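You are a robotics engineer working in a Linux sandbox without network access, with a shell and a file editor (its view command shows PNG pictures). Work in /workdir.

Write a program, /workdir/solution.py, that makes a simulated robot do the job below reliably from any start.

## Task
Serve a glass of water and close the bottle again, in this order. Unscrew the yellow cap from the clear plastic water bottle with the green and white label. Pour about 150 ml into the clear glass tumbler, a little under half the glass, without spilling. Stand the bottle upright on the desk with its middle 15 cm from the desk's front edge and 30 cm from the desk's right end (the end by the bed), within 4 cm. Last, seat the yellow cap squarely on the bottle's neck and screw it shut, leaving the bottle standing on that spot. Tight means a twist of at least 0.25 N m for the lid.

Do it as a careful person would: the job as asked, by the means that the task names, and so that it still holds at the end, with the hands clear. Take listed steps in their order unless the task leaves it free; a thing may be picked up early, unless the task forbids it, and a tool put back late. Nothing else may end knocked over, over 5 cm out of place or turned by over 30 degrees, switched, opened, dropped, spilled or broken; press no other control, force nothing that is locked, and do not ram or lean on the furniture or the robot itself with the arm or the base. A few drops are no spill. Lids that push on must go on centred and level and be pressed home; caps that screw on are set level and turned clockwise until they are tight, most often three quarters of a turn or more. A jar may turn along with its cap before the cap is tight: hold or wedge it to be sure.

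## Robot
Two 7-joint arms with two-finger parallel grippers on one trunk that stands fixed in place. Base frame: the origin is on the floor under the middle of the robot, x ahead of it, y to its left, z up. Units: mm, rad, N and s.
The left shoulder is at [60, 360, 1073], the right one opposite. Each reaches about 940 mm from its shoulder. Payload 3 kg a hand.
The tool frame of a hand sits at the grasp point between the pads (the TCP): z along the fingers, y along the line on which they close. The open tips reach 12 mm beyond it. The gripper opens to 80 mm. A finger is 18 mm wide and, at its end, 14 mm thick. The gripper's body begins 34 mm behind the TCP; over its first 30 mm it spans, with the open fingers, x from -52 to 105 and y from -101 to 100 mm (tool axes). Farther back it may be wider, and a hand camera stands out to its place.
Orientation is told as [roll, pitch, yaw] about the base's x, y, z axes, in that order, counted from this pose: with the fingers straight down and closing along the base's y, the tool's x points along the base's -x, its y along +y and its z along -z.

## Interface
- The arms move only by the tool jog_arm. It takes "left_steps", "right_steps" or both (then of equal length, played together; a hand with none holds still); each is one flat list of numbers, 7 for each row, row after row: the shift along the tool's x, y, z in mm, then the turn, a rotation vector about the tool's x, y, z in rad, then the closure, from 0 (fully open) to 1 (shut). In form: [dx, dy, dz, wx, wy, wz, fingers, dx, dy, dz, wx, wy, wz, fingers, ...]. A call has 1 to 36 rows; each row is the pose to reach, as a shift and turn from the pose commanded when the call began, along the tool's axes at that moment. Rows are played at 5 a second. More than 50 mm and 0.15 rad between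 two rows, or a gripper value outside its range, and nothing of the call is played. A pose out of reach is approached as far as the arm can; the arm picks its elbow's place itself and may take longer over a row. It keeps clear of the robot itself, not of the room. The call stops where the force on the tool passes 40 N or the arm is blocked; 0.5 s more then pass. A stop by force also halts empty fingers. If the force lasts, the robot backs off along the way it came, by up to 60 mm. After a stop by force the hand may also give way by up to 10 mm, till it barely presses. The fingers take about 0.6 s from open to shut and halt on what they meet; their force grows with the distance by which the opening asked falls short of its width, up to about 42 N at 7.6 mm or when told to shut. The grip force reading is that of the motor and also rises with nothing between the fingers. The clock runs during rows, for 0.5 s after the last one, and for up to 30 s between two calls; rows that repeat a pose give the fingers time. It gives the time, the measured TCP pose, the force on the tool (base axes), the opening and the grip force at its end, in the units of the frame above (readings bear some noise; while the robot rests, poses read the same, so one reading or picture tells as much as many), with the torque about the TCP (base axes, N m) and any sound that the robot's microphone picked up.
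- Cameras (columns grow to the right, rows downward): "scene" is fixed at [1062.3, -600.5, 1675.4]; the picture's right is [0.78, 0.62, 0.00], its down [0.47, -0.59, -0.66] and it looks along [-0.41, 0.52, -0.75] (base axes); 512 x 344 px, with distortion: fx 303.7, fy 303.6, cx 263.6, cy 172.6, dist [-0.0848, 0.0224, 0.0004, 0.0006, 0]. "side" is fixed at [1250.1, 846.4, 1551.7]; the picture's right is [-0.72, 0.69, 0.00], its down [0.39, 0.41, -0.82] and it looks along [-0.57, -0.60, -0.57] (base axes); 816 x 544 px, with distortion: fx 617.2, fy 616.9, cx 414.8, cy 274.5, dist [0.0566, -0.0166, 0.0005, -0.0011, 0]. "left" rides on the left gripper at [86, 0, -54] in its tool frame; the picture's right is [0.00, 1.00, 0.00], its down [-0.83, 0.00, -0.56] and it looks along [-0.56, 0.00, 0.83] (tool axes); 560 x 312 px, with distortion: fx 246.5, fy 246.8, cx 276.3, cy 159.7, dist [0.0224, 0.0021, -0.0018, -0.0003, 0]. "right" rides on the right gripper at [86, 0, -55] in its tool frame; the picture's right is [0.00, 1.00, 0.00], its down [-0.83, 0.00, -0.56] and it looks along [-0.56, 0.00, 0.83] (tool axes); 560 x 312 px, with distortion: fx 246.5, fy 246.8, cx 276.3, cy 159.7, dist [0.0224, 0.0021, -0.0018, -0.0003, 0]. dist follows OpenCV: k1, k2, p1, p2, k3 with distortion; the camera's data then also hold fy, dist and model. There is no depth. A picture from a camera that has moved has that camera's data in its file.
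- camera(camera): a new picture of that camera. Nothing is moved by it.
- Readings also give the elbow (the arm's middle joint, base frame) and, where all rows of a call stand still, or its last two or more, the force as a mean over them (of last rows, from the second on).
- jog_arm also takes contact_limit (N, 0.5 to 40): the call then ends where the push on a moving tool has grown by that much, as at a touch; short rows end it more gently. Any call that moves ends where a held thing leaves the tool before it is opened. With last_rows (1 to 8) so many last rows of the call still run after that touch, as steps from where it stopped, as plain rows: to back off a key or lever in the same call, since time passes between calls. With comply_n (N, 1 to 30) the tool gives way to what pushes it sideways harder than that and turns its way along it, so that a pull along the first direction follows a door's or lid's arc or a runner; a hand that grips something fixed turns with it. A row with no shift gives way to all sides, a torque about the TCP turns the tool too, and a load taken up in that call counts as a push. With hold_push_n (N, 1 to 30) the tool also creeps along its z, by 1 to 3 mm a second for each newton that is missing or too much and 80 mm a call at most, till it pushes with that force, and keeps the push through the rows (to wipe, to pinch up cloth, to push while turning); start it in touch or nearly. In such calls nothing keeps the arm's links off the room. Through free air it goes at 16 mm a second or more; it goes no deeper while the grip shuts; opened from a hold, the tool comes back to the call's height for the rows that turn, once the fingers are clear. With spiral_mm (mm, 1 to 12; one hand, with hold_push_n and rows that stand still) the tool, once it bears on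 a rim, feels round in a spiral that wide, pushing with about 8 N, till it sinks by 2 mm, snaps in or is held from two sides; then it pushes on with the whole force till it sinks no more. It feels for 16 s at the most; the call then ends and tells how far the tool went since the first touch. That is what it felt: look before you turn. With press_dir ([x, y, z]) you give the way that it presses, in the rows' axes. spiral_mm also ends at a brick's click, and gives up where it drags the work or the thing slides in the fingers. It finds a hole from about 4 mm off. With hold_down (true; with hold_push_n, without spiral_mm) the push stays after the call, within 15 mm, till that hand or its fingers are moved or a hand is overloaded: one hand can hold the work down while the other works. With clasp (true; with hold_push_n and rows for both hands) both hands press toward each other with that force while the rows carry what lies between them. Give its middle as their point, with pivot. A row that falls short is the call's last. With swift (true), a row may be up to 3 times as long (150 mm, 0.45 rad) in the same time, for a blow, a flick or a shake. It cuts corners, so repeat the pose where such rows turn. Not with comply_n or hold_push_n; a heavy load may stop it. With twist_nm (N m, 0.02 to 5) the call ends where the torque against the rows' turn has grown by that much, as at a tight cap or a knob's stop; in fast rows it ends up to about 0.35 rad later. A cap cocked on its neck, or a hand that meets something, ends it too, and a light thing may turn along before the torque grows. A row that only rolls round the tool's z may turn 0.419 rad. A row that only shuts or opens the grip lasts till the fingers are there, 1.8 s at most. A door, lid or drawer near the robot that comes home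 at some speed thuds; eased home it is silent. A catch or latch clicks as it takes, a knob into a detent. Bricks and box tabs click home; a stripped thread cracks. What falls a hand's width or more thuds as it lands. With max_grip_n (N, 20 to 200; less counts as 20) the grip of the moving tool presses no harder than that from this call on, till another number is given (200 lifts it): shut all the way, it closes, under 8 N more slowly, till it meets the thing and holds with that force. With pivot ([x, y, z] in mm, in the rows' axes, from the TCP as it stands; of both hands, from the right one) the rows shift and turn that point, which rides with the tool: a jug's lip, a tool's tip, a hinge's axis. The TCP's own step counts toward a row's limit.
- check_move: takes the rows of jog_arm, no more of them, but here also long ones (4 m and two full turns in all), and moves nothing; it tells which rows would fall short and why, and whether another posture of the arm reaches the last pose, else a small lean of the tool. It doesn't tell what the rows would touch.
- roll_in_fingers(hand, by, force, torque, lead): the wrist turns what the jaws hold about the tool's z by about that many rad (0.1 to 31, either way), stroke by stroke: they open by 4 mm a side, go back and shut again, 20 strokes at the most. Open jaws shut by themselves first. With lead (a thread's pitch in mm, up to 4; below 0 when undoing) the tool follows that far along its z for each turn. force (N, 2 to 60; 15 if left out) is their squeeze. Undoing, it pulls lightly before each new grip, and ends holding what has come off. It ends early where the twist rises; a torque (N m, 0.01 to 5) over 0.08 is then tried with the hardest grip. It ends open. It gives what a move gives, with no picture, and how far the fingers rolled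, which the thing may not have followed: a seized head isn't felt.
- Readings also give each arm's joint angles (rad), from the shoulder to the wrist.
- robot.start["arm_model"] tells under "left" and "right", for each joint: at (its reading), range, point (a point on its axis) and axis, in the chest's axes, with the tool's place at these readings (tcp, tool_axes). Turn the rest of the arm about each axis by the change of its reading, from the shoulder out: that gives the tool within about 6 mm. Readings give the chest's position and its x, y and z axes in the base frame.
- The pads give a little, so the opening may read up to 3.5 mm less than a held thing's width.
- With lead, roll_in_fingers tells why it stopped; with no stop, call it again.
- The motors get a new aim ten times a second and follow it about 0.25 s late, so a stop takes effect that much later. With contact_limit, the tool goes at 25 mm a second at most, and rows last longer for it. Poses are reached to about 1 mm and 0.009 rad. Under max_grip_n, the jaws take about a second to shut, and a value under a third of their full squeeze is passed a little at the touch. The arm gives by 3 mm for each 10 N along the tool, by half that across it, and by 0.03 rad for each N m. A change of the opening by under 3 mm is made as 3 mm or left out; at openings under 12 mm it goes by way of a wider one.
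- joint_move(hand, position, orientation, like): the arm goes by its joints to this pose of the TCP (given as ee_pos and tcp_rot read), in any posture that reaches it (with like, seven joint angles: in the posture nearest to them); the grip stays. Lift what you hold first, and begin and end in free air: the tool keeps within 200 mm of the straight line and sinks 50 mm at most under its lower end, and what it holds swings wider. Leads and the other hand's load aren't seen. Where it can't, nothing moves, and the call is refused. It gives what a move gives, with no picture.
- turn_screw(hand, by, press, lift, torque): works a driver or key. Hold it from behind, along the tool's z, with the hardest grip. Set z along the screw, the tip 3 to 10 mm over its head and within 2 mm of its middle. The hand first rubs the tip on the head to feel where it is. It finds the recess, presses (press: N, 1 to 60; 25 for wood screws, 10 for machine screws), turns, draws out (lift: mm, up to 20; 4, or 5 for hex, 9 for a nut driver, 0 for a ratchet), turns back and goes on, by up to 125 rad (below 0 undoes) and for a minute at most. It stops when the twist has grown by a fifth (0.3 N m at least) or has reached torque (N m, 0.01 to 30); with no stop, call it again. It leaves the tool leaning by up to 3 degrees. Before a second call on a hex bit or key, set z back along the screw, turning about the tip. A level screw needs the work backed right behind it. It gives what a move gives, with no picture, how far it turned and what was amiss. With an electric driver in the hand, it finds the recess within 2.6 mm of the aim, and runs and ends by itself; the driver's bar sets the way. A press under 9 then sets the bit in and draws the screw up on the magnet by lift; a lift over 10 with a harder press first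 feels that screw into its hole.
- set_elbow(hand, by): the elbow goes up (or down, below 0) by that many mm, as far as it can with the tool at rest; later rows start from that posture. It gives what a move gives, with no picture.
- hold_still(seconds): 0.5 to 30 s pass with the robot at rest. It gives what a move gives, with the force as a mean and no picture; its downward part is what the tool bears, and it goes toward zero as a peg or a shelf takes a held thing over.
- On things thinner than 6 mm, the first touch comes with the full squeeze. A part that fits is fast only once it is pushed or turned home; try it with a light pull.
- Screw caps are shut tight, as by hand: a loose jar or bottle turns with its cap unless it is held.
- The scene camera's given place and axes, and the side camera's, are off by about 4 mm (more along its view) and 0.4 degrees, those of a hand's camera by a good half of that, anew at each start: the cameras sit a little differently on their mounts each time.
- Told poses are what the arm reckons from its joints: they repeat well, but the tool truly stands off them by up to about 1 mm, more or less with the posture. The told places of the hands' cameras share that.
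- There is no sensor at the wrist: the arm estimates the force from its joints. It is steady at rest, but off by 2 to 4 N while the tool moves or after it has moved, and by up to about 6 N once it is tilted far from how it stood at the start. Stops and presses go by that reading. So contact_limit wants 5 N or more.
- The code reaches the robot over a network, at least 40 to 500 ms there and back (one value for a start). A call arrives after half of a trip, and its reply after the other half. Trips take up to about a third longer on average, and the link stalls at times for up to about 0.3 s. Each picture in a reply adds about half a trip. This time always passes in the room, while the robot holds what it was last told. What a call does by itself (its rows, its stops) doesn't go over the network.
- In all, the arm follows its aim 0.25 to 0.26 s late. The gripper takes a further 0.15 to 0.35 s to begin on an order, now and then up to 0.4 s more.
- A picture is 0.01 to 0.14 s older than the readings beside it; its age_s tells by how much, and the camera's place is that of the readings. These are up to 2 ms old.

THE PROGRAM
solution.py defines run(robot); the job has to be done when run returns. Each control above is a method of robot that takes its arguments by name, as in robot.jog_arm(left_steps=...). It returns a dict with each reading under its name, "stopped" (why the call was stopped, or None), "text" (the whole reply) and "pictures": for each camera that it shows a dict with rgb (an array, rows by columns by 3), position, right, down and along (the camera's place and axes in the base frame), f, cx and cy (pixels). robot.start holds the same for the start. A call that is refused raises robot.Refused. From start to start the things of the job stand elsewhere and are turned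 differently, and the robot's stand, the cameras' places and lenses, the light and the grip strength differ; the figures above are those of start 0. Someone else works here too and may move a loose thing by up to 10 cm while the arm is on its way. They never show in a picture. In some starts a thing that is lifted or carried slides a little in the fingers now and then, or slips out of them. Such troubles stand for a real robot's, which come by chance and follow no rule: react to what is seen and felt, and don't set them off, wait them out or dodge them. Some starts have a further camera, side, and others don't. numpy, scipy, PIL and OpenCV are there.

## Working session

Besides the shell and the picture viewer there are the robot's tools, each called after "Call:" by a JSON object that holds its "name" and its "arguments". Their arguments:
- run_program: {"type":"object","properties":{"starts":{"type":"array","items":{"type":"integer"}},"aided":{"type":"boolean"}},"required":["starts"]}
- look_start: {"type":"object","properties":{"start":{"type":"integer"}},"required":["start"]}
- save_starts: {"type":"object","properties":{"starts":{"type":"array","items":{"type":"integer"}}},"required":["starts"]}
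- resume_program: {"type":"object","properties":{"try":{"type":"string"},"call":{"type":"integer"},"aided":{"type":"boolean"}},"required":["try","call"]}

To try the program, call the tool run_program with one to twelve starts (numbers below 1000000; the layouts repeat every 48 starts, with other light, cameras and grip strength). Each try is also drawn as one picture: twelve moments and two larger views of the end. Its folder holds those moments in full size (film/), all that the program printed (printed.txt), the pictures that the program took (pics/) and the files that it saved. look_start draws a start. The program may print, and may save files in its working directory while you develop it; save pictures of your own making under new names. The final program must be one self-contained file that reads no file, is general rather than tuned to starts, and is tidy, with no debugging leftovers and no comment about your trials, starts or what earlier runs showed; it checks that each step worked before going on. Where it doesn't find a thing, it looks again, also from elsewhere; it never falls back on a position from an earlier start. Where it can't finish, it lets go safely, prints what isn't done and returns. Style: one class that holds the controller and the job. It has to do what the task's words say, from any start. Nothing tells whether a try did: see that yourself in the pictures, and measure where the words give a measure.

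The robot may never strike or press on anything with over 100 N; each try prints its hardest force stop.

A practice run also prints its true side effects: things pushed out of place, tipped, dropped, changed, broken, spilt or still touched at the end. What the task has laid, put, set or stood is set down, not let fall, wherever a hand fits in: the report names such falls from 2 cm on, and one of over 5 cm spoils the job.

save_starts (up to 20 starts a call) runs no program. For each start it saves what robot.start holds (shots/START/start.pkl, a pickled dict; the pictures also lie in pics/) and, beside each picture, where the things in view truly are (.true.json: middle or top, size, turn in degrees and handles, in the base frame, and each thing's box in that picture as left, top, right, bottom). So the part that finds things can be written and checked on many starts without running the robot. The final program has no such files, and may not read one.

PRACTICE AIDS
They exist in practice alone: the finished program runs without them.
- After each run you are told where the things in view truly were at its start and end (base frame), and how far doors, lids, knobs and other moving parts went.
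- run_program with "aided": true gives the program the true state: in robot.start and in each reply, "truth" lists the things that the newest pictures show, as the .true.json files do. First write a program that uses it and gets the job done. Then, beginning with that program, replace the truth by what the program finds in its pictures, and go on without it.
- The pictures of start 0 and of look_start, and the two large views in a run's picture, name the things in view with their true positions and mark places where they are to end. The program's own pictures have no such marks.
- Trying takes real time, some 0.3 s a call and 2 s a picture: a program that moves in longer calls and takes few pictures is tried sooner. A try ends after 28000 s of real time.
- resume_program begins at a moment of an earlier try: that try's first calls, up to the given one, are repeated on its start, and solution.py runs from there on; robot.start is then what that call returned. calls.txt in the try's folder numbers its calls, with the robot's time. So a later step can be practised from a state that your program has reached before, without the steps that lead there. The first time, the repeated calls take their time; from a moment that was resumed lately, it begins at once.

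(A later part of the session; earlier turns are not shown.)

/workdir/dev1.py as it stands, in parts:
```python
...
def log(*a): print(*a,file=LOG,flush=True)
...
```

```bash
cd /workdir; sed 's/np.float64//g' runs/016_start0/log.txt | cut -c1-200
```

```text
#2 see_corner -> ([ 573.2 -523.2], 0.94) 
#3 see_cap -> ([ 801.7 -222.6], 0.41) true [736.0, 247.0, 990.0] 0
#3 see_cap -> ([732.3 245.9], 0.84) true [736.0, 247.0, 990.0] 0
find_glass t=10.4 ..
  #3 see_glass -> ([ 820.7 -248.8], 0.73) true [823.0, -245.0]
  #4 see_glass -> ([ 821.9 -246.5], 0.88) true [823.0, -245.0]
  #4 see_glass -> ([ 821.9 -246.5], 0.88) true [823.0, -245.0]
  #5 see_glass -> ([ 824.6 -247.7], 0.83) true [823.0, -245.0]
  #5 see_glass -> ([ 824.5 -247.8], 0.83) true [823.0, -245.0]
#5 find_glass -> True 
take_bottle t=19.9
  #5 plan_grasp -> (31.49, -0.73, [-0.2 -0.3 -0.1  2.5  1.8  1.  -2.3], [ 0.   0.5  0.   2.1  2.3  1.  -2.7]) 
  #5 plan_pour -> (8.98, [-1.1  1.4 14. ], ..) 
  #5 plan_stand -> (31.49, [ 718.2 -228.2], -1.20, [ 0.6  1.1  0.2  1.1  2.1  0.6 -2.5]) 
  #5 plan_grasp -> (18.77, 0.29, [ 2.3  1.  -2.1  2.5 -1.8  0.  -3.6], [ 1.3  0.9 -1.1  2.  -2.3  0.5 -3. ]) 
  #5 plan_pour -> (-2002.12, [-0.6  1.4 14. ], ..) 
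  #5 plan_stand -> (27.18, [ 718.2 -228.2], -0.43, [ 1.2  1.2 -0.8  1.  -2.2  0.3 -3.3]) 
  #5 plan_grasp -> (31.49, -0.73, [-0.2 -0.3 -0.1  2.5  1.8  1.  -2.3], [ 0.   0.5  0.   2.1  2.3  1.  -2.7]) 
  #6 see_glass -> ([ 825.  -248.3], 0.84) true [823.0, -245.0]
  #7 sight_bottle -> True true [736.0, 247.0, 886.0] 0 own [735.8 244. ]
  #8 sight_bottle -> True true [736.0, 247.0, 886.0] 0 own [736.4 243.9]
  #9 sight_bottle -> True true [736.0, 247.0, 886.0] 0 own [739.  241.3]
  #10 sight_held_bottle -> ([ 6.8 -1.8 -0.3], 0.90) open 59.5 true [-4.9  0.4  0.5] 1
#10 plan_stand -> (31.49, [623.2 161.8], -0.81, [ 0.1  0.3  0.1  2.4  2.4  1.1 -2.9]) 
#10 plan_stand -> (31.49, [623.2 161.8], -0.81, [ 0.1  0.3  0.1  2.4  2.4  1.1 -2.9]) 
carry t=39.4 [623.2 161.8] -0.81
  #11 see_glass -> ([ 824.9 -248.3], 0.84) true [823.0, -245.0]
  #12 sight_held_bottle -> ([ 6.7 -1.7 -0.3], 0.85) open 58.3 true [-5.2  0.8  0.2] 1
#12 carry -> True 
set_down t=51.1
   >> t 54.4 stopped in row 9 (left hand): the force on the tool changed by as much as was asked L [619.8, 165.0, 911.7] 58.3 R [823.4, -324.2, 1019.1] 80.0
centre_over_cap t=54.4
  #13 see_cap -> ([619.6 163.5], 0.58) true [618.0, 164.0, 991.0] 1
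  #13 see_gap -> 0.13 true [618.0, 164.0, 991.0] 1
  #14 see_cap -> ([617.6 162.6], 0.96) true [618.0, 164.0, 991.0] 1
  #14 see_gap -> 0.06 true [618.0, 164.0, 991.0] 1
#14 centre_over_cap -> [618.1 164.1] err {'left': array([ 0.  , -1.22,  0.  ]), 'right': array([ 1.4, -0.7,  0. ])}
unscrew t=63.8 [618.1 164.1]
   >> t 92.6 fingers rolled: -6.632 | strokes: 3 | stopped: it has come off its thread and is still held L [619.7, 164.8, 912.1] 57.8 R [617.5, 166.4, 999.1] 31.5
  #15 see_gap -> 11.86 true [617.0, 167.0, 1022.0] 0
lay_cap_aside t=96.0 top
  put_cap_down t=96.0 [ 698.2 -408.2]
   >> t 104.6 stopped in row 5 (right hand): the force on the tool changed by as much as was asked L [619.7, 164.8, 912.1] 57.8 R [701.9, -407.3, 792.9] 31.5
  #15 put_cap_down -> True 
  #16 see_cap -> ([ 700.6 -407.8], 0.85) true [700.0, -407.0, 786.0] 0
pour t=107.5
  find_glass t=107.5
    #17 see_glass -> ([ 823.4 -245.9], 0.98) true [823.0, -245.0]
    #17 see_glass -> ([ 822.9 -245.8], 0.98) true [823.0, -245.0]
    #18 see_glass -> ([ 822.8 -246.6], 0.83) true [823.0, -245.0]
    #18 see_glass -> ([ 822.9 -246.6], 0.83) true [823.0, -245.0]
  #18 find_glass -> True 
  #18 plan_pour -> (9.62, [-1.1  1.4 14. ], ..) 
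  carry t=115.8 [ 719.2 -260.6] -1.12
    #19 see_glass -> ([ 823.8 -246.3], 0.86) true [823.0, -245.0]
    #20 sight_held_bottle -> ([ 6.8 -2.3 -0.6], 0.81) open 57.8 true [-7.  -0.2 -0.1] 1
  #20 carry -> True 
  #21 see_glass -> ([ 824.3 -246.7], 0.50) true [823.0, -245.0]
  #22 sight_held_bottle -> ([ 6.8 -1.6 -1.2], 0.69) open 57.8 true [-6.7  0.9  0.2] 59
  meter t=154.9
    #24 water_level -> 0.00 tilt 62.0 poured 0
    #25 water_level -> 0.00 tilt 64.0 poured 0
    #26 water_level -> 0.00 tilt 66.0 poured 0
    #27 water_level -> 0.00 tilt 68.0 poured 0
    #28 water_level -> 0.00 tilt 70.0 poured 0
    #29 water_level -> 0.00 tilt 72.0 poured 0
    #30 water_level -> 0.00 tilt 74.0 poured 0
    #31 water_level -> 0.00 tilt 76.0 poured 0
    #32 water_level -> 0.00 tilt 78.0 poured 0
    #33 water_level -> 12.50 tilt 80.1 poured 0
    #34 water_level -> 26.00 tilt 82.1 poured 8
    #35 water_level -> 30.00 tilt 82.5 poured 57
    #36 water_level -> 34.50 tilt 83.8 poured 68
    #37 water_level -> 40.50 tilt 85.0 poured 84
    #38 water_level -> 46.00 tilt 86.1 poured 105
    #39 water_level -> 49.50 tilt 86.6 poured 126
    #40 water_level -> 54.50 tilt 86.7 poured 140
  #40 meter -> None poured 151 level 54.5 147
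  #41 sight_held_bottle -> ([ 6.8 -0.3 -0.7], 0.81) open 57.6 true [-6.9 -0.3  0.3] 1
#41 pour -> None poured 151 level 54.5 147
stand_on_spot t=190.5
  #41 plan_stand -> (31.88, [ 718.2 -228.2], -1.20, [ 0.5  1.1  0.2  1.1  2.1  0.6 -2.5]) 
  carry t=190.5 [ 718.2 -228.2] -1.20
    #42 sight_held_bottle -> ([ 6.8  0.  -0.1], 0.83) open 57.6 true [-6.2  0.2  0.5] 1
  #42 carry -> True 
  regrip t=197.6
    set_down t=197.6
   >> t 200.9 stopped in row 9 (left hand): the force on the tool changed by as much as was asked L [715.2, -225.7, 912.2] 57.6 R [792.7, -319.0, 1019.6] 55.7
    #43 sight_bottle -> True true [715.0, -224.0, 886.0] 0 own [ 717.2 -225.8]
    #44 sight_bottle -> True true [715.0, -224.0, 886.0] 0 own [ 718.  -226.4]
    #45 sight_held_bottle -> ([ 5.9  1.  -0.3], 0.91) open 58.1 true [-3.6 -0.1  0.5] 0
close_bottle t=212.3
  pick_cap t=212.3 (0.00)
    #46 see_cap -> ([ 700.3 -407. ], 0.98) true [700.0, -407.0, 786.0] 0
  #46 pick_cap -> True 
  seat_cap t=222.9
    #47 see_ring -> ([ 717.4 -223. ], 0.71) true [716.0, -223.0, 887.0] 1 lid [719.0, -226.0, 1021.0]
    #48 see_ring -> ([ 717.3 -223. ], 0.72) true [716.0, -223.0, 887.0] 1 lid [718.0, -223.0, 1014.0]
   >> t 232.9 stopped in row 11 (right hand): the force on the tool changed by as much as was asked L [715.9, -222.2, 911.6] 57.6 R [716.3, -223.8, 1000.2] 30.8
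    #49 see_gap -> 3.86 true [717.0, -223.0, 993.0] 1
  #49 seat_cap -> True 
  tighten t=232.9
   >> t 262.0 fingers rolled: 4.224 | strokes: 4 | stopped: the twist at the wrist rose to the torque asked for L [716.1, -221.8, 911.7] 57.4 R [717.4, -223.5, 996.9] 47.9
    #50 see_cap -> ([ 716.5 -222.8], 0.90) true [717.0, -223.0, 990.0] 1
    #50 see_gap -> 0.04 true [717.0, -223.0, 990.0] 1
  #50 tighten -> True 
clear_right t=264.9
  park_right t=264.9
clear_left t=268.3
#51 see_cap -> ([ 714.9 -221.7], 0.78) true [715.0, -220.0, 990.0] 0
#51 see_gap -> 0.42 true [715.0, -220.0, 990.0] 0
```

View /workdir/runs/016_start0/film.png

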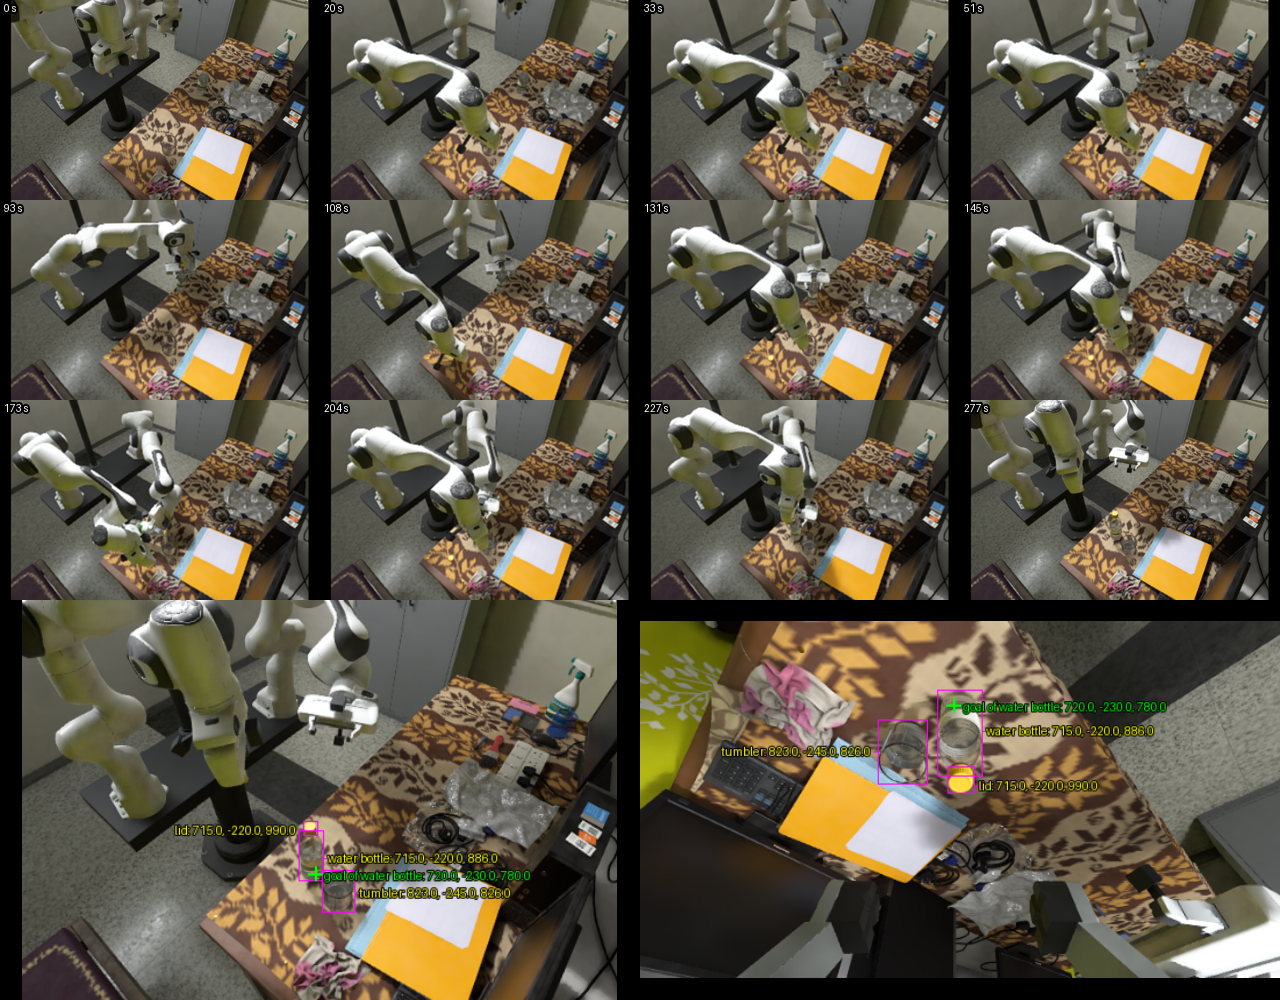

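```bash
cd /workdir && cat > lg.sh <<'EOF'
#!/bin/bash
# compact log
for d in "$@"; do echo "=== $d"; sed 's/np.float64//g; s/stopped in row [0-9]* //; s/the force on the tool changed by as much as was asked/touch/' runs/$d/log.txt | grep -vE "plan_|water_level -> 0.00|-> True $|see_glass|park_right|clear_|^ *(find_glass|meter|set_down|pour|stand_on_spot|close_bottle|take_bottle|centre_over_cap|tighten|seat_cap|pick_cap) t=" | sed 's/^ *//' | cut -c1-170; done
EOF
chmod +x lg.sh; ./lg.sh 016_start1 016_start15 016_start10
```

```text
=== 016_start1
#2 see_corner -> ([ 622.2 -473.6], 0.98) 
#3 see_cap -> ([ 830.3 -198.5], 0.40) true [833.0, 457.0, 990.0] 0
#3 see_cap -> ([829.8 454.3], 0.83) true [833.0, 457.0, 990.0] 0
#7 sight_bottle -> True true [833.0, 457.0, 886.0] 0 own [828.4 457.2]
#8 sight_bottle -> True true [833.0, 457.0, 886.0] 0 own [829.5 457.5]
#9 sight_bottle -> True true [833.0, 457.0, 886.0] 0 own [828.8 458. ]
#10 sight_held_bottle -> ([ 7.6 -0.2  0.6], 0.92) open 57.5 true [ 5.2 -0.3  1.7] 0
carry t=37.1 [672.2  71.4] -0.91
#12 sight_held_bottle -> ([ 7.6 -0.5  0.2], 0.94) open 57.0 true [5.2 0.4 1.4] 0
>> t 59.8 (left hand): touch L [669.0, 74.2, 911.2] 57.0 R [594.9, -177.9, 1019.4] 79.9
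#13 see_cap -> ([676.6  65. ], 0.56) true [675.0, 67.0, 990.0] 0
#13 see_gap -> 0.29 true [675.0, 67.0, 990.0] 0
#14 see_cap -> ([673.3  64.5], 0.92) true [675.0, 66.0, 990.0] 0
#14 see_gap -> 0.07 true [675.0, 66.0, 990.0] 0
#14 centre_over_cap -> [674.7  66.5] err {'left': array([ 0.  , -0.38,  0.  ]), 'right': array([ 2.26, -0.79,  0.  ])}
unscrew t=66.0 [674.7  66.5]
>> t 93.5 fingers rolled: -6.632 | strokes: 3 | stopped: it has come off its thread and is still held L [669.3, 74.1, 912.0] 57.0 R [674.9, 66.9, 1003.2] 30.9
#15 see_gap -> 11.57 true [674.0, 66.0, 1024.0] 0
lay_cap_aside t=96.4 top
put_cap_down t=96.4 [ 747.2 -358.6]
>> t 102.9 (right hand): touch L [669.3, 74.1, 912.0] 57.0 R [747.7, -359.2, 792.5] 30.7
#16 see_cap -> ([ 748.  -359.3], 0.47) true [747.0, -359.0, 786.0] 0
carry t=112.3 [ 658.1 -215. ] -1.01
#20 sight_held_bottle -> ([ 7.7 -0.6 -0.1], 0.93) open 57.0 true [4.9 0.1 0.5] 0
#22 sight_held_bottle -> ([ 7.7  0.2 -1.3], 0.75) open 57.1 true [ 4.4 -0.3  1.2] 59
#33 water_level -> 12.00 tilt 80.1 poured 0
#34 water_level -> 22.00 tilt 82.1 poured 6
#35 water_level -> 25.00 tilt 82.0 poured 47
#36 water_level -> 29.00 tilt 83.1 poured 52
#37 water_level -> 33.50 tilt 83.9 poured 67
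#38 water_level -> 38.00 tilt 84.7 poured 82
#39 water_level -> 41.00 tilt 85.5 poured 98
#40 water_level -> 46.50 tilt 86.3 poured 112
#41 water_level -> 50.00 tilt 86.5 poured 128
#42 water_level -> 53.50 tilt 86.6 poured 138
#42 meter -> None poured 147 level 53.5 143
#43 sight_held_bottle -> ([ 7.6  1.1 -0.4], 0.93) open 56.8 true [4.8 0.2 1. ] 0
#43 pour -> None poured 147 level 53.5 143
carry t=168.8 [ 767.2 -178.6] -1.21
#44 sight_held_bottle -> ([ 7.7 -0.5 -0.3], 0.93) open 56.8 true [5.4 0.4 1.1] 1
regrip t=180.2
>> t 185.8 (left hand): touch L [766.9, -175.7, 911.2] 56.8 R [431.0, -211.4, 1158.9] 55.7
#45 sight_bottle -> True true [771.0, -184.0, 886.0] 0 own [ 768.4 -182.7]
#46 sight_bottle -> True true [771.0, -184.0, 886.0] 0 own [ 769.4 -182.2]
#47 sight_held_bottle -> ([ 5.7  0.6 -1.5], 0.96) open 57.5 true [3.8 0.5 0.6] 0
#48 see_cap -> ([ 746.8 -359.2], 0.99) true [747.0, -359.0, 786.0] 0
#49 see_ring -> ([ 770.3 -184.4], 0.72) true [770.0, -184.0, 887.0] 0 lid [770.0, -182.0, 1021.0]
#50 see_ring -> ([ 770.  -184.7], 0.73) true [770.0, -184.0, 887.0] 0 lid [771.0, -185.0, 1013.0]
>> t 212.2 (right hand): touch L [767.3, -177.5, 912.3] 57.4 R [770.1, -185.4, 1005.8] 30.7
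#51 see_gap -> 11.47 true [772.0, -185.0, 1000.0] 0
>> t 219.1 the right tool went since the first touch: [-1.9, 2.8, -6.3] | (right hand): it sank and bears again, or is held from two sides L [767.6, -177.0, 911.9] 56.7 R
#52 see_gap -> 3.89 true [769.0, -182.0, 993.0] 1
>> t 256.1 fingers rolled: 4.224 | strokes: 5 | stopped: the twist at the wrist rose to the torque asked for L [767.5, -177.3, 911.8] 56.0 R [768.7, -183.4, 997.9] 47.5
#53 see_cap -> ([ 769.5 -183. ], 0.85) true [770.0, -182.0, 990.0] 1
#53 see_gap -> 0.03 true [770.0, -182.0, 990.0] 1
#54 see_cap -> ([ 768.3 -179.4], 0.83) true [768.0, -178.0, 990.0] 0
#54 see_gap -> 0.39 true [768.0, -178.0, 990.0] 0
=== 016_start15
#2 see_corner -> ([ 678.6 -428.2], 0.88) 
#3 see_cap -> ([ 858.7 -164.8], 0.45) true [735.0, 271.0, 990.0] 0
#3 see_cap -> ([737.5 271.1], 0.88) true [735.0, 271.0, 990.0] 0
#8 sight_bottle -> True true [735.0, 271.0, 886.0] 0 own [735.6 271.9]
#9 sight_bottle -> True true [735.0, 271.0, 886.0] 0 own [736.  271.9]
#10 sight_bottle -> True true [735.0, 271.0, 886.0] 0 own [737.  270.3]
#11 sight_held_bottle -> ([5.3 0.5 2.3], 0.87) open 58.0 true [-1.2 -0.3  1.3] 0
carry t=37.4 [728.6  11.8] -0.95
#13 sight_held_bottle -> ([5.3 0.8 1.9], 0.89) open 57.3 true [-1.6 -0.8  0.2] 0
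>> t 54.0 (left hand): touch L [726.8, 16.2, 911.2] 57.3 R [650.1, 11.5, 1265.1] 80.0
#14 see_cap -> ([726.5  12.7], 0.50) true [728.0, 13.0, 990.0] 0
#14 see_gap -> 0.70 true [728.0, 13.0, 990.0] 0
#15 see_cap -> ([726.5  15. ], 0.95) true [728.0, 14.0, 990.0] 0
#15 see_gap -> 0.04 true [728.0, 14.0, 990.0] 0
#16 see_cap -> ([729.6  15.7], 0.90) true [729.0, 13.0, 990.0] 1
#16 see_gap -> 0.03 true [729.0, 13.0, 990.0] 1
#16 centre_over_cap -> [728.4  13.7] err {'left': array([0.  , 0.57, 0.  ]), 'right': array([0.83, 2.19, 0.  ])}
unscrew t=63.9 [728.4  13.7]
>> t 109.7 fingers rolled: -9.006 | strokes: 4 | stopped: it has come off its thread and is still held L [726.5, 16.8, 913.3] 56.5 R [728.4, 13.5, 1003.4] 30.9
#17 see_gap -> 12.82 true [728.0, 13.0, 1025.0] 0
lay_cap_aside t=112.8 top
put_cap_down t=112.8 [ 773.6 -313.2]
>> t 119.6 (right hand): touch L [726.5, 16.8, 913.4] 56.5 R [772.8, -314.0, 792.0] 30.7
#18 see_cap -> ([ 773.2 -314.2], 0.98) true [773.0, -314.0, 786.0] 0
carry t=131.1 [808.  178.6] -0.71
#26 sight_held_bottle -> ([5.3 1.2 0.9], 0.75) open 56.5 true [ 0.7 -0.8  0.5] 0
#28 sight_held_bottle -> ([ 5.3 -0.5  1.3], 0.69) open 56.7 true [-0.3 -1.1  0.1] 60
#39 water_level -> 15.00 tilt 80.1 poured 0
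#40 water_level -> 18.50 tilt 81.0 poured 21
#41 water_level -> 24.00 tilt 82.1 poured 31
#42 water_level -> 29.00 tilt 82.8 poured 50
#43 water_level -> 33.50 tilt 83.6 poured 66
#44 water_level -> 37.50 tilt 84.3 poured 81
#45 water_level -> 40.50 tilt 85.2 poured 95
#46 water_level -> 43.00 tilt 86.0 poured 110
#47 water_level -> 48.00 tilt 86.5 poured 120
#48 water_level -> 51.00 tilt 86.6 poured 133
#49 water_level -> 53.00 tilt 86.7 poured 141
#49 meter -> None poured 148 level 53.0 141
#50 sight_held_bottle -> ([5.3 0.8 0.8], 0.78) open 56.5 true [ 0.2 -0.5  0.3] 0
#50 pour -> None poured 148 level 53.0 141
carry t=188.5 [ 798.6 -133.2] -1.06
#51 sight_held_bottle -> ([ 5.3 -0.   0.6], 0.91) open 56.5 true [ 0.1 -0.2 -0.4] 0
regrip t=204.6
#52 sight_bottle -> True true [797.0, -134.0, 886.0] 0 own [ 797.1 -133.9]
#53 sight_bottle -> True true [797.0, -134.0, 886.0] 0 own [ 797.8 -133.1]
#54 sight_held_bottle -> ([ 4.9  0.5 -2.9], 0.95) open 56.7 true [ 0.9 -0.9 -2.7] 0
#55 see_cap -> ([ 773.8 -314.1], 0.94) true [773.0, -314.0, 786.0] 0
#56 see_ring -> ([ 797.9 -133.3], 0.70) true [797.0, -133.0, 887.0] 0 lid [797.0, -133.0, 1020.0]
#57 see_ring -> ([ 798.3 -133.3], 0.70) true [797.0, -133.0, 887.0] 0 lid [797.0, -133.0, 1012.0]
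>> t 236.6 (right hand): touch L [795.3, -128.9, 914.6] 56.7 R [797.3, -132.7, 999.7] 30.4
#58 see_gap -> 4.14 true [797.0, -133.0, 993.0] 0
>> t 264.3 fingers rolled: 4.538 | strokes: 4 | stopped: the twist at the wrist rose to the torque asked for L [795.4, -129.0, 914.5] 56.5 R [796.9, -132.8, 996.9] 47.7
#59 see_cap -> ([ 795.6 -133.2], 0.91) true [796.0, -133.0, 990.0] 0
#59 see_gap -> 0.04 true [796.0, -133.0, 990.0] 0
#60 see_cap -> ([ 794.2 -134.3], 0.92) true [796.0, -133.0, 990.0] 0
#60 see_gap -> 0.46 true [796.0, -133.0, 990.0] 0
=== 016_start10
#2 see_corner -> ([ 626.8 -517.8], 0.93) 
#3 see_cap -> ([ 828.5 -220.2], 0.43) true [833.0, 30.0, 990.0] 0
#3 see_cap -> ([829.4  34.9], 0.62) true [833.0, 30.0, 990.0] 0
#7 sight_bottle -> True true [833.0, 30.0, 886.0] 0 own [834.  33.]
#8 sight_bottle -> True true [833.0, 30.0, 886.0] 0 own [833.5  33. ]
#9 sight_bottle -> True true [833.0, 30.0, 886.0] 0 own [834.6  31.6]
#10 sight_held_bottle -> ([6.7 2.2 1.7], 0.76) open 59.1 true [2.6 0.3 1.6] 1
carry t=42.5 [676.8  97.2] -0.87
#12 sight_held_bottle -> ([6.7 1.7 1.4], 0.77) open 57.8 true [ 1.8 -0.1  1.5] 1
>> t 58.3 (left hand): touch L [672.9, 101.0, 910.9] 57.8 R [649.2, -18.5, 1019.5] 79.9
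#13 see_cap -> ([676.8  97.7], 0.89) true [678.0, 97.0, 991.0] 1
#13 see_gap -> 0.09 true [678.0, 97.0, 991.0] 1
#14 see_cap -> ([678.9  96.1], 0.95) true [678.0, 97.0, 990.0] 1
#14 see_gap -> 0.09 true [678.0, 97.0, 990.0] 1
#14 centre_over_cap -> [678.7  98. ] err {'left': array([0.  , 1.22, 0.  ]), 'right': array([ 1.09, -1.59,  0.  ])}
unscrew t=66.6 [678.7  98. ]
>> t 94.9 fingers rolled: -6.632 | strokes: 3 | stopped: it has come off its thread and is still held L [673.3, 100.9, 911.3] 57.8 R [677.4, 96.8, 1002.7] 30.8
#15 see_gap -> 11.20 true [678.0, 96.0, 1022.0] 0
lay_cap_aside t=98.2 top
put_cap_down t=98.2 [ 751.8 -402.8]
>> t 105.6 (right hand): touch L [673.3, 100.9, 911.3] 57.8 R [753.6, -403.1, 792.6] 30.5
#16 see_cap -> ([ 753.7 -403. ], 0.51) true [753.0, -403.0, 786.0] 0
carry t=117.0 [663.6 -98.3] -0.85
#20 sight_held_bottle -> ([6.7 1.5 0.9], 0.75) open 57.8 true [2.5 0.5 2. ] 1
#22 sight_held_bottle -> ([ 6.7 -0.5  1.2], 0.62) open 58.1 true [2.5 0.2 1.3] 60
#33 water_level -> 16.50 tilt 80.1 poured 0
#34 water_level -> 23.50 tilt 81.2 poured 25
#35 water_level -> 28.00 tilt 82.3 poured 46
#36 water_level -> 33.50 tilt 83.4 poured 62
#37 water_level -> 39.00 tilt 84.5 poured 82
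#38 water_level -> 45.00 tilt 85.6 poured 100
#39 water_level -> 50.00 tilt 86.3 poured 121
#40 water_level -> 54.50 tilt 86.3 poured 139
#40 meter -> None poured 150 level 54.5 147
#41 sight_held_bottle -> ([6.7 1.2 1.7], 0.77) open 57.8 true [2.2 1.1 1.5] 1
#41 pour -> None poured 150 level 54.5 147
carry t=179.4 [ 765.4 -216.4] -1.07
#42 sight_held_bottle -> ([ 6.7 -0.8  0.8], 0.76) open 57.8 true [ 2.5 -0.3  1.1] 1
regrip t=194.0
>> t 197.2 (left hand): touch L [765.2, -213.4, 911.3] 57.8 R [766.1, -17.1, 1032.3] 55.6
#43 sight_bottle -> True true [769.0, -221.0, 886.0] 0 own [ 768.1 -220.6]
#44 sight_bottle -> True true [769.0, -221.0, 886.0] 0 own [ 768.4 -220.4]
#45 sight_held_bottle -> ([5.4 0.5 0.1], 0.78) open 58.3 true [1.2 0.2 0.7] 0
#46 see_cap -> ([ 754.2 -402.4], 0.99) true [753.0, -403.0, 786.0] 0
#47 see_ring -> ([ 769.5 -218.7], 0.75) true [769.0, -220.0, 887.0] 0 lid [768.0, -223.0, 1020.0]
#48 see_ring -> ([ 769.8 -218.8], 0.76) true [769.0, -220.0, 887.0] 0 lid [769.0, -221.0, 1013.0]
>> t 231.9 (right hand): touch L [766.0, -216.3, 912.0] 57.8 R [770.2, -219.6, 1000.8] 30.5
#49 see_gap -> 3.81 true [769.0, -220.0, 993.0] 0
>> t 260.4 fingers rolled: 4.538 | strokes: 4 | stopped: the twist at the wrist rose to the torque asked for L [765.9, -216.3, 911.9] 56.7 R [769.5, -220.6, 997.9] 47.5
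#50 see_cap -> ([ 770.2 -220.9], 0.88) true [770.0, -222.0, 990.0] 1
#50 see_gap -> 0.11 true [770.0, -222.0, 990.0] 1
#51 see_cap -> ([ 768.7 -222.1], 0.83) true [770.0, -223.0, 990.0] 0
#51 see_gap -> 0.54 true [770.0, -223.0, 990.0] 0
```

Call:
{"name": "run_program", "arguments": {"starts": [6,8,9,12,31,2,3,4,5,7,11,13], "aided": true}}

```text
start 6: the program ran to its end; ended at 139 s after 68 calls; force stops 0; side effects: none; picture: runs/017_start6/film.png
truly, at the start (base frame, mm): water bottle middle [713.0, 237.0, 886.0], turned 109.0 degrees; tumbler middle [705.0, 7.0, 826.0], turned -74.0 degrees; front desk strip top [755.0, 185.0, 780.0], turned -90.0 degrees; lid middle [713.0, 237.0, 990.0], turned 109.0 degrees
truly, at the end (base frame, mm): water bottle middle [678.0, -107.0, 887.0], turned 100.0 degrees; tumbler middle [705.0, 7.0, 826.0], turned -74.0 degrees; front desk strip top [755.0, 185.0, 780.0], turned -90.0 degrees; lid middle [755.0, -360.0, 786.0], turned 23.0 degrees
truly, parts that move: lower blue folder cover turns from 0 (shut) to 178 (open) degrees: -0 at the start, -0 to -0 on the way, -0 at the end; upper blue folder cover turns from 0 (shut) to 178 (open) degrees: -0 at the start, -0 to -0 on the way, -0 at the end; yellow folder cover turns from 0 (shut) to 178 (open) degrees: -0 at the start, -0 to -0 on the way, -0 at the end; number pad zero key slides from 0 (shut) to 3 (open) mm: -0 at the start, -0 to -0 on the way, -0 at the end; right key slides from 0 (shut) to 3 (open) mm: -0 at the start, -0 to -0 on the way, -0 at the end; number pad dot key slides from 0 (shut) to 3 (open) mm: -0 at the start, -0 to -0 on the way, -0 at the end; down key slides from 0 (shut) to 3 (open) mm: -0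 at the start, -0 to -0 on the way, -0 at the end; left key slides from 0 (shut) to 3 (open) mm: -0 at the start, -0 to -0 on the way, -0 at the end
Gave up: the right hand did not arrive (out of reach). Not done: pouring the water, standing the bottle on its spot, screwing the cap shut.
end 1 0 0.0

start 8: the program ran to its end; ended at 281 s after 162 calls; force stops 0; side effects: none; picture: runs/017_start8/film.png
truly, at the start (base frame, mm): water bottle middle [715.0, 103.0, 886.0], turned 150.0 degrees; tumbler middle [861.0, -8.0, 826.0], turned -75.0 degrees; front desk strip top [805.0, 135.0, 780.0], turned -90.0 degrees; lid middle [715.0, 103.0, 990.0], turned 150.0 degrees
truly, at the end (base frame, mm): water bottle middle [804.0, -209.0, 886.0], turned 131.0 degrees; tumbler middle [861.0, -8.0, 826.0], turned -75.0 degrees; front desk strip top [805.0, 135.0, 780.0], turned -90.0 degrees; lid middle [804.0, -209.0, 990.0], turned 94.0 degrees
truly, parts that move: lower blue folder cover turns from 0 (shut) to 178 (open) degrees: -0 at the start, -0 to -0 on the way, -0 at the end; upper blue folder cover turns from 0 (shut) to 178 (open) degrees: -0 at the start, -0 to -0 on the way, -0 at the end; yellow folder cover turns from 0 (shut) to 178 (open) degrees: -0 at the start, -0 to -0 on the way, -0 at the end; number pad zero key slides from 0 (shut) to 3 (open) mm: -0 at the start, -0 to -0 on the way, -0 at the end; right key slides from 0 (shut) to 3 (open) mm: -0 at the start, -0 to -0 on the way, -0 at the end; number pad dot key slides from 0 (shut) to 3 (open) mm: -0 at the start, -0 to -0 on the way, -0 at the end; down key slides from 0 (shut) to 3 (open) mm: -0 at the start, -0 to -0 on the way, -0 at the end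; left key slides from 0 (shut) to 3 (open) mm: -0 at the start, -0 to -0 on the way, -0 at the end
end 4 152 55.5

start 9: the program ran to its end; ended at 150 s after 83 calls; force stops 0; side effects: none; picture: runs/017_start9/film.png
truly, at the start (base frame, mm): water bottle middle [672.0, 303.0, 886.0], turned 52.0 degrees; tumbler middle [752.0, 64.0, 826.0], turned 17.0 degrees; front desk strip top [755.0, 185.0, 780.0], turned -90.0 degrees; lid middle [672.0, 303.0, 990.0], turned 52.0 degrees
truly, at the end (base frame, mm): water bottle middle [675.0, -60.0, 887.0], turned 28.0 degrees; tumbler middle [752.0, 64.0, 826.0], turned 17.0 degrees; front desk strip top [755.0, 185.0, 780.0], turned -90.0 degrees; lid middle [754.0, -352.0, 786.0], turned -31.0 degrees
truly, parts that move: lower blue folder cover turns from 0 (shut) to 178 (open) degrees: -0 at the start, -0 to -0 on the way, -0 at the end; upper blue folder cover turns from 0 (shut) to 178 (open) degrees: -0 at the start, -0 to -0 on the way, -0 at the end; right key slides from 0 (shut) to 3 (open) mm: -0 at the start, -0 to -0 on the way, -0 at the end; left key slides from 0 (shut) to 3 (open) mm: -0 at the start, -0 to -0 on the way, -0 at the end; right ctrl key slides from 0 (shut) to 3 (open) mm: -0 at the start, -0 to -0 on the way, -0 at the end; right shift key slides from 0 (shut) to 3 (open) mm: -0 at the start, -0 to -0 on the way, -0 at the end; number pad four key slides from 0 (shut) to 3 (open) mm: -0 at the start, -0 to -0 on the way, -0 at the end
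Gave up: the right hand did not arrive (out of reach). Not done: pouring the water, standing the bottle on its spot, screwing the cap shut.
end 1 0 0.0

start 12: the program ran to its end; ended at 148 s after 68 calls; force stops 1, the hardest at 45 N; side effects: none; picture: runs/017_start12/film.png
truly, at the start (base frame, mm): water bottle middle [649.0, 271.0, 886.0], turned 3.0 degrees; tumbler middle [690.0, -28.0, 826.0], turned -27.0 degrees; front desk strip top [755.0, 185.0, 780.0], turned -90.0 degrees; lid middle [649.0, 271.0, 990.0], turned 3.0 degrees
truly, at the end (base frame, mm): water bottle middle [680.0, -209.0, 887.0], turned -23.0 degrees; tumbler middle [690.0, -28.0, 826.0], turned -27.0 degrees; front desk strip top [755.0, 185.0, 780.0], turned -90.0 degrees; video lead middle [1057.0, 4.0, 784.0]; near power lead middle [986.0, 203.0, 786.0]; crumpled plastic bag middle [996.0, 188.0, 784.0], its own corners [[909.0, 290.0, 787.0], [919.0, 102.0, 780.0], [1080.0, 84.0, 781.0], [1078.0, 283.0, 780.0]], 80% lying open; near lead plug middle [1009.0, 183.0, 800.0], turned 35.0 degrees
truly, parts that move: lower blue folder cover turns from 0 (shut) to 178 (open) degrees: -0 at the start, -0 to -0 on the way, -0 at the end; upper blue folder cover turns from 0 (shut) to 178 (open) degrees: -0 at the start, -0 to -0 on the way, -0 at the end; yellow folder cover turns from 0 (shut) to 178 (open) degrees: -0 at the start, -0 to -0 on the way, -0 at the end; number pad zero key slides from 0 (shut) to 3 (open) mm: -0 at the start, -0 to -0 on the way, -0 at the end; number pad dot key slides from 0 (shut) to 3 (open) mm: -0 at the start, -0 to -0 on the way, -0 at the end; right key slides from 0 (shut) to 3 (open) mm: -0 at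 the start, -0 to -0 on the way, -0 at the end; down key slides from 0 (shut) to 3 (open) mm: -0 at the start, -0 to -0 on the way, -0 at the end; left key slides from 0 (shut) to 3 (open) mm: -0 at the start, -0 to -0 on the way, -0 at the end
Gave up: the right hand did not arrive (out of reach). Not done: pouring the water, standing the bottle on its spot, screwing the cap shut.
Could not let go cleanly: the right hand did not arrive (out of reach).
Could not let go cleanly: the left hand did not arrive (stopped in row 19 (left hand): the force on the tool passed its limit at 45 N (the readings are from after the stop) (hand on the other arm); the commanded pose is now the measured one).
end 1 0 0.0

start 31: the program ran to its end; ended at 155 s after 71 calls; force stops 0; side effects: none; picture: runs/017_start31/film.png
truly, at the start (base frame, mm): water bottle middle [731.0, 329.0, 886.0], turned -70.0 degrees; tumbler middle [671.0, -20.0, 826.0], turned 147.0 degrees; front desk strip top [755.0, 185.0, 780.0], turned -90.0 degrees; lid middle [731.0, 329.0, 990.0], turned -70.0 degrees
truly, at the end (base frame, mm): water bottle middle [674.0, -210.0, 886.0], turned -106.0 degrees; tumbler middle [671.0, -20.0, 826.0], turned 147.0 degrees; front desk strip top [755.0, 185.0, 780.0], turned -90.0 degrees; lid middle [763.0, -375.0, 786.0], turned -160.0 degrees
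truly, parts that move: lower blue folder cover turns from 0 (shut) to 178 (open) degrees: -0 at the start, -0 to -0 on the way, -0 at the end; upper blue folder cover turns from 0 (shut) to 178 (open) degrees: -0 at the start, -0 to -0 on the way, -0 at the end; socket one switch turns from -11 (shut) to 11 (open) degrees: -11 at the start, -11 to -11 on the way, -11 at the end; yellow folder cover turns from 0 (shut) to 178 (open) degrees: -0 at the start, -0 to -0 on the way, -0 at the end; number pad zero key slides from 0 (shut) to 3 (open) mm: -0 at the start, -0 to -0 on the way, -0 at the end; number pad dot key slides from 0 (shut) to 3 (open) mm: -0 at the start, -0 to -0 on the way, -0 at the end; right key slides from 0 (shut) to 3 (open) mm: -0 at the start, -0 to -0 on the way, -0 at the end; down key slides from 0 (shut) to 3 (open) mm: -0 at the start, -0 to -0 on the way, -0 at the end
Gave up: the right hand did not arrive (out of reach). Not done: pouring the water, standing the bottle on its spot, screwing the cap shut.
end 1 0 0.0

start 2: the program ran to its end; ended at 308 s after 150 calls; force stops 1, the hardest at 40 N; side effects: none; picture: runs/017_start2/film.png
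truly, at the start (base frame, mm): water bottle middle [656.0, 274.0, 886.0], turned 113.0 degrees; tumbler middle [811.0, 20.0, 826.0], turned -140.0 degrees; front desk strip top [755.0, 185.0, 780.0], turned -90.0 degrees; lid middle [656.0, 274.0, 990.0], turned 113.0 degrees
truly, at the end (base frame, mm): water bottle middle [771.0, -181.0, 886.0], turned 101.0 degrees; tumbler middle [811.0, 20.0, 826.0], turned -139.0 degrees; front desk strip top [755.0, 185.0, 780.0], turned -90.0 degrees; lid middle [771.0, -181.0, 990.0], turned 109.0 degrees
truly, parts that move: lower blue folder cover turns from 0 (shut) to 178 (open) degrees: -0 at the start, -0 to -0 on the way, -0 at the end; upper blue folder cover turns from 0 (shut) to 178 (open) degrees: -0 at the start, -0 to -0 on the way, -0 at the end; yellow folder cover turns from 0 (shut) to 178 (open) degrees: -0 at the start, -0 to -0 on the way, -0 at the end; number pad zero key slides from 0 (shut) to 3 (open) mm: -0 at the start, -0 to -0 on the way, -0 at the end; right key slides from 0 (shut) to 3 (open) mm: -0 at the start, -0 to -0 on the way, -0 at the end; number pad dot key slides from 0 (shut) to 3 (open) mm: -0 at the start, -0 to -0 on the way, -0 at the end; down key slides from 0 (shut) to 3 (open) mm: -0 at the start, -0 to -0 on the way, -0 at the end; number pad enter key slides from 0 (shut) to 3 (open) mm: -0 at the start, -0 to -0 on the way, -0 at the end
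end 4 148 53.5

start 3: the program ran to its end; ended at 288 s after 175 calls; force stops 0; side effects: none; picture: runs/017_start3/film.png
truly, at the start (base frame, mm): water bottle middle [664.0, 468.0, 886.0], turned -72.0 degrees; tumbler middle [865.0, -62.0, 826.0], turned -135.0 degrees; front desk strip top [755.0, 185.0, 780.0], turned -90.0 degrees; lid middle [664.0, 468.0, 990.0], turned -72.0 degrees
truly, at the end (base frame, mm): water bottle middle [772.0, -176.0, 886.0], turned -109.0 degrees; tumbler middle [865.0, -62.0, 826.0], turned -135.0 degrees; front desk strip top [755.0, 185.0, 780.0], turned -90.0 degrees; lid middle [772.0, -176.0, 990.0], turned -164.0 degrees
truly, parts that move: lower blue folder cover turns from 0 (shut) to 178 (open) degrees: -0 at the start, -0 to -0 on the way, -0 at the end; upper blue folder cover turns from 0 (shut) to 178 (open) degrees: -0 at the start, -0 to -0 on the way, -0 at the end; yellow folder cover turns from 0 (shut) to 178 (open) degrees: -0 at the start, -0 to -0 on the way, -0 at the end; down key slides from 0 (shut) to 3 (open) mm: -0 at the start, -0 to -0 on the way, -0 at the end; left key slides from 0 (shut) to 3 (open) mm: -0 at the start, -0 to -0 on the way, -0 at the end; right ctrl key slides from 0 (shut) to 3 (open) mm: -0 at the start, -0 to -0 on the way, -0 at the end; right shift key slides from 0 (shut) to 3 (open) mm: -0 at the start, -0 to -0 on the way, -0 at the end; number pad zero key slides from 0 (shut) to 3 (open) mm: -0 at the start, -0 to -0 on the way, -0 at the end
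end 4 147 53.0

start 4: the program ran to its end; ended at 147 s after 65 calls; force stops 0; side effects: none; picture: runs/017_start4/film.png
truly, at the start (base frame, mm): water bottle middle [711.0, 265.0, 886.0], turned -91.0 degrees; tumbler middle [766.0, 5.0, 826.0], turned -15.0 degrees; front desk strip top [805.0, 185.0, 780.0], turned -90.0 degrees; lid middle [711.0, 265.0, 990.0], turned -91.0 degrees
truly, at the end (base frame, mm): water bottle middle [714.0, -140.0, 887.0], turned -110.0 degrees; tumbler middle [766.0, 5.0, 826.0], turned -15.0 degrees; front desk strip top [805.0, 185.0, 780.0], turned -90.0 degrees; lid middle [770.0, -356.0, 786.0], turned 129.0 degrees
truly, parts that move: lower blue folder cover turns from 0 (shut) to 178 (open) degrees: -0 at the start, -0 to -0 on the way, -0 at the end; upper blue folder cover turns from 0 (shut) to 178 (open) degrees: -0 at the start, -0 to -0 on the way, -0 at the end; number pad zero key slides from 0 (shut) to 3 (open) mm: -0 at the start, -0 to -0 on the way, -0 at the end; right key slides from 0 (shut) to 3 (open) mm: -0 at the start, -0 to -0 on the way, -0 at the end; down key slides from 0 (shut) to 3 (open) mm: -0 at the start, -0 to -0 on the way, -0 at the end; number pad dot key slides from 0 (shut) to 3 (open) mm: -0 at the start, -0 to -0 on the way, -0 at the end; number pad enter key slides from 0 (shut) to 3 (open) mm: -0 at the start, -0 to -0 on the way, -0 at the end; number pad one key slides from 0 (shut) to 3 (open) mm: -0 at the start, -0 to -0 on the way, -0 at the end
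Gave up: the right hand did not arrive (out of reach). Not done: pouring the water, standing the bottle on its spot, screwing the cap shut.
end 1 0 0.0

start 5: the program ran to its end; ended at 163 s after 76 calls; force stops 0; side effects: none; picture: runs/017_start5/film.png
truly, at the start (base frame, mm): water bottle middle [687.0, 218.0, 886.0], turned -106.0 degrees; tumbler middle [720.0, -20.0, 826.0], turned -111.0 degrees; front desk strip top [755.0, 185.0, 780.0], turned -90.0 degrees; lid middle [687.0, 218.0, 990.0], turned -107.0 degrees
truly, at the end (base frame, mm): water bottle middle [676.0, -140.0, 886.0], turned -133.0 degrees; tumbler middle [720.0, -20.0, 826.0], turned -111.0 degrees; front desk strip top [755.0, 185.0, 780.0], turned -90.0 degrees; lid middle [751.0, -360.0, 786.0], turned 175.0 degrees
truly, parts that move: lower blue folder cover turns from 0 (shut) to 178 (open) degrees: -0 at the start, -0 to -0 on the way, -0 at the end; upper blue folder cover turns from 0 (shut) to 178 (open) degrees: -0 at the start, -0 to -0 on the way, -0 at the end; yellow folder cover turns from 0 (shut) to 178 (open) degrees: -0 at the start, -0 to -0 on the way, -0 at the end; number pad zero key slides from 0 (shut) to 3 (open) mm: -0 at the start, -0 to -0 on the way, -0 at the end; right key slides from 0 (shut) to 3 (open) mm: -0 at the start, -0 to -0 on the way, -0 at the end; number pad dot key slides from 0 (shut) to 3 (open) mm: -0 at the start, -0 to -0 on the way, -0 at the end; number pad enter key slides from 0 (shut) to 3 (open) mm: -0 at the start, -0 to -0 on the way, -0 at the end; number pad one key slides from 0 (shut) to 3 (open) mm: -0 at the start, -0 to -0 on the way, -0 at the end
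Gave up: the right hand did not arrive (out of reach). Not done: pouring the water, standing the bottle on its spot, screwing the cap shut.
end 1 0 0.0

start 7: the program ran to its end; ended at 199 s after 92 calls; force stops 0; side effects: none; picture: runs/017_start7/film.png
truly, at the start (base frame, mm): water bottle middle [730.0, 542.0, 886.0], turned 162.0 degrees; tumbler middle [665.0, 246.0, 826.0], turned -50.0 degrees; front desk strip top [705.0, 235.0, 780.0], turned -90.0 degrees; lid middle [730.0, 542.0, 990.0], turned 162.0 degrees
truly, at the end (base frame, mm): water bottle middle [630.0, 121.0, 886.0], turned 135.0 degrees; tumbler middle [665.0, 246.0, 826.0], turned -50.0 degrees; front desk strip top [705.0, 235.0, 780.0], turned -90.0 degrees; lid middle [708.0, -310.0, 786.0], turned 20.0 degrees; pink rag middle [919.0, -317.0, 788.0], its own corners [[837.0, -251.0, 781.0], [885.0, -373.0, 781.0], [996.0, -392.0, 785.0], [997.0, -240.0, 781.0]], 46% lying open
truly, parts that move: socket one switch turns from -11 (shut) to 11 (open) degrees: -11 at the start, -11 to -11 on the way, -11 at the end; socket two switch turns from -11 (shut) to 11 (open) degrees: -11 at the start, -11 to -11 on the way, -11 at the end; socket three switch turns from -11 (shut) to 11 (open) degrees: -11 at the start, -11 to -11 on the way, -11 at the end; socket four switch turns from -11 (shut) to 11 (open) degrees: -11 at the start, -11 to -11 on the way, -11 at the end; number pad zero key slides from 0 (shut) to 3 (open) mm: -0 at the start, -0 to -0 on the way, -0 at the end; right key slides from 0 (shut) to 3 (open) mm: -0 at the start, -0 to -0 on the way, -0 at the end; number pad dot key slides from 0 (shut) to 3 (open) mm: -0 at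 the start, -0 to -0 on the way, -0 at the end; down key slides from 0 (shut) to 3 (open) mm: -0 at the start, -0 to -0 on the way, -0 at the end
Gave up: the glass is no longer to be seen. Not done: pouring the water, standing the bottle on its spot, screwing the cap shut.
end 1 0 0.0

start 11: the program ran to its end; ended at 131 s after 64 calls; force stops 0; side effects: none; picture: runs/017_start11/film.png
truly, at the start (base frame, mm): water bottle middle [705.0, 155.0, 886.0], turned -108.0 degrees; tumbler middle [771.0, 20.0, 826.0], turned 5.0 degrees; front desk strip top [805.0, 185.0, 780.0], turned -90.0 degrees; lid middle [705.0, 155.0, 990.0], turned -108.0 degrees
truly, at the end (base frame, mm): water bottle middle [724.0, -98.0, 886.0], turned -107.0 degrees; tumbler middle [771.0, 20.0, 826.0], turned 5.0 degrees; front desk strip top [805.0, 185.0, 780.0], turned -90.0 degrees; lid middle [773.0, -361.0, 786.0], turned 172.0 degrees
truly, parts that move: lower blue folder cover turns from 0 (shut) to 178 (open) degrees: -0 at the start, -0 to -0 on the way, -0 at the end; upper blue folder cover turns from 0 (shut) to 178 (open) degrees: -0 at the start, -0 to -0 on the way, -0 at the end; number pad zero key slides from 0 (shut) to 3 (open) mm: -0 at the start, -0 to -0 on the way, -0 at the end; right key slides from 0 (shut) to 3 (open) mm: -0 at the start, -0 to -0 on the way, -0 at the end; number pad enter key slides from 0 (shut) to 3 (open) mm: -0 at the start, -0 to -0 on the way, -0 at the end; number pad one key slides from 0 (shut) to 3 (open) mm: -0 at the start, -0 to -0 on the way, -0 at the end
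Gave up: the right hand did not arrive (out of reach). Not done: pouring the water, standing the bottle on its spot, screwing the cap shut.
end 1 0 0.0

start 13: the program ran to its end; ended at 251 s after 162 calls; force stops 0; side effects: none; picture: runs/017_start13/film.png
truly, at the start (base frame, mm): water bottle middle [795.0, 164.0, 886.0], turned 149.0 degrees; tumbler middle [784.0, -113.0, 826.0], turned 97.0 degrees; front desk strip top [705.0, 135.0, 780.0], turned -90.0 degrees; lid middle [795.0, 164.0, 990.0], turned 149.0 degrees
truly, at the end (base frame, mm): water bottle middle [721.0, -227.0, 886.0], turned 126.0 degrees; tumbler middle [784.0, -113.0, 826.0], turned 97.0 degrees; front desk strip top [705.0, 135.0, 780.0], turned -90.0 degrees; lid middle [721.0, -227.0, 990.0], turned 156.0 degrees
truly, parts that move: lower blue folder cover turns from 0 (shut) to 178 (open) degrees: -0 at the start, -0 to -0 on the way, -0 at the end; upper blue folder cover turns from 0 (shut) to 178 (open) degrees: -0 at the start, -0 to -0 on the way, -0 at the end; yellow folder cover turns from 0 (shut) to 178 (open) degrees: -0 at the start, -0 to -0 on the way, -0 at the end; number pad zero key slides from 0 (shut) to 3 (open) mm: -0 at the start, -0 to -0 on the way, -0 at the end; right key slides from 0 (shut) to 3 (open) mm: -0 at the start, -0 to -0 on the way, -0 at the end; down key slides from 0 (shut) to 3 (open) mm: -0 at the start, -0 to -0 on the way, -0 at the end; left key slides from 0 (shut) to 3 (open) mm: -0 at the start, -0 to -0 on the way, -0 at the end; right ctrl key slides from 0 (shut) to 3 (open) mm: -0 at the start, -0 to -0 on the way, -0 at the end
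end 4 150 54.0
```

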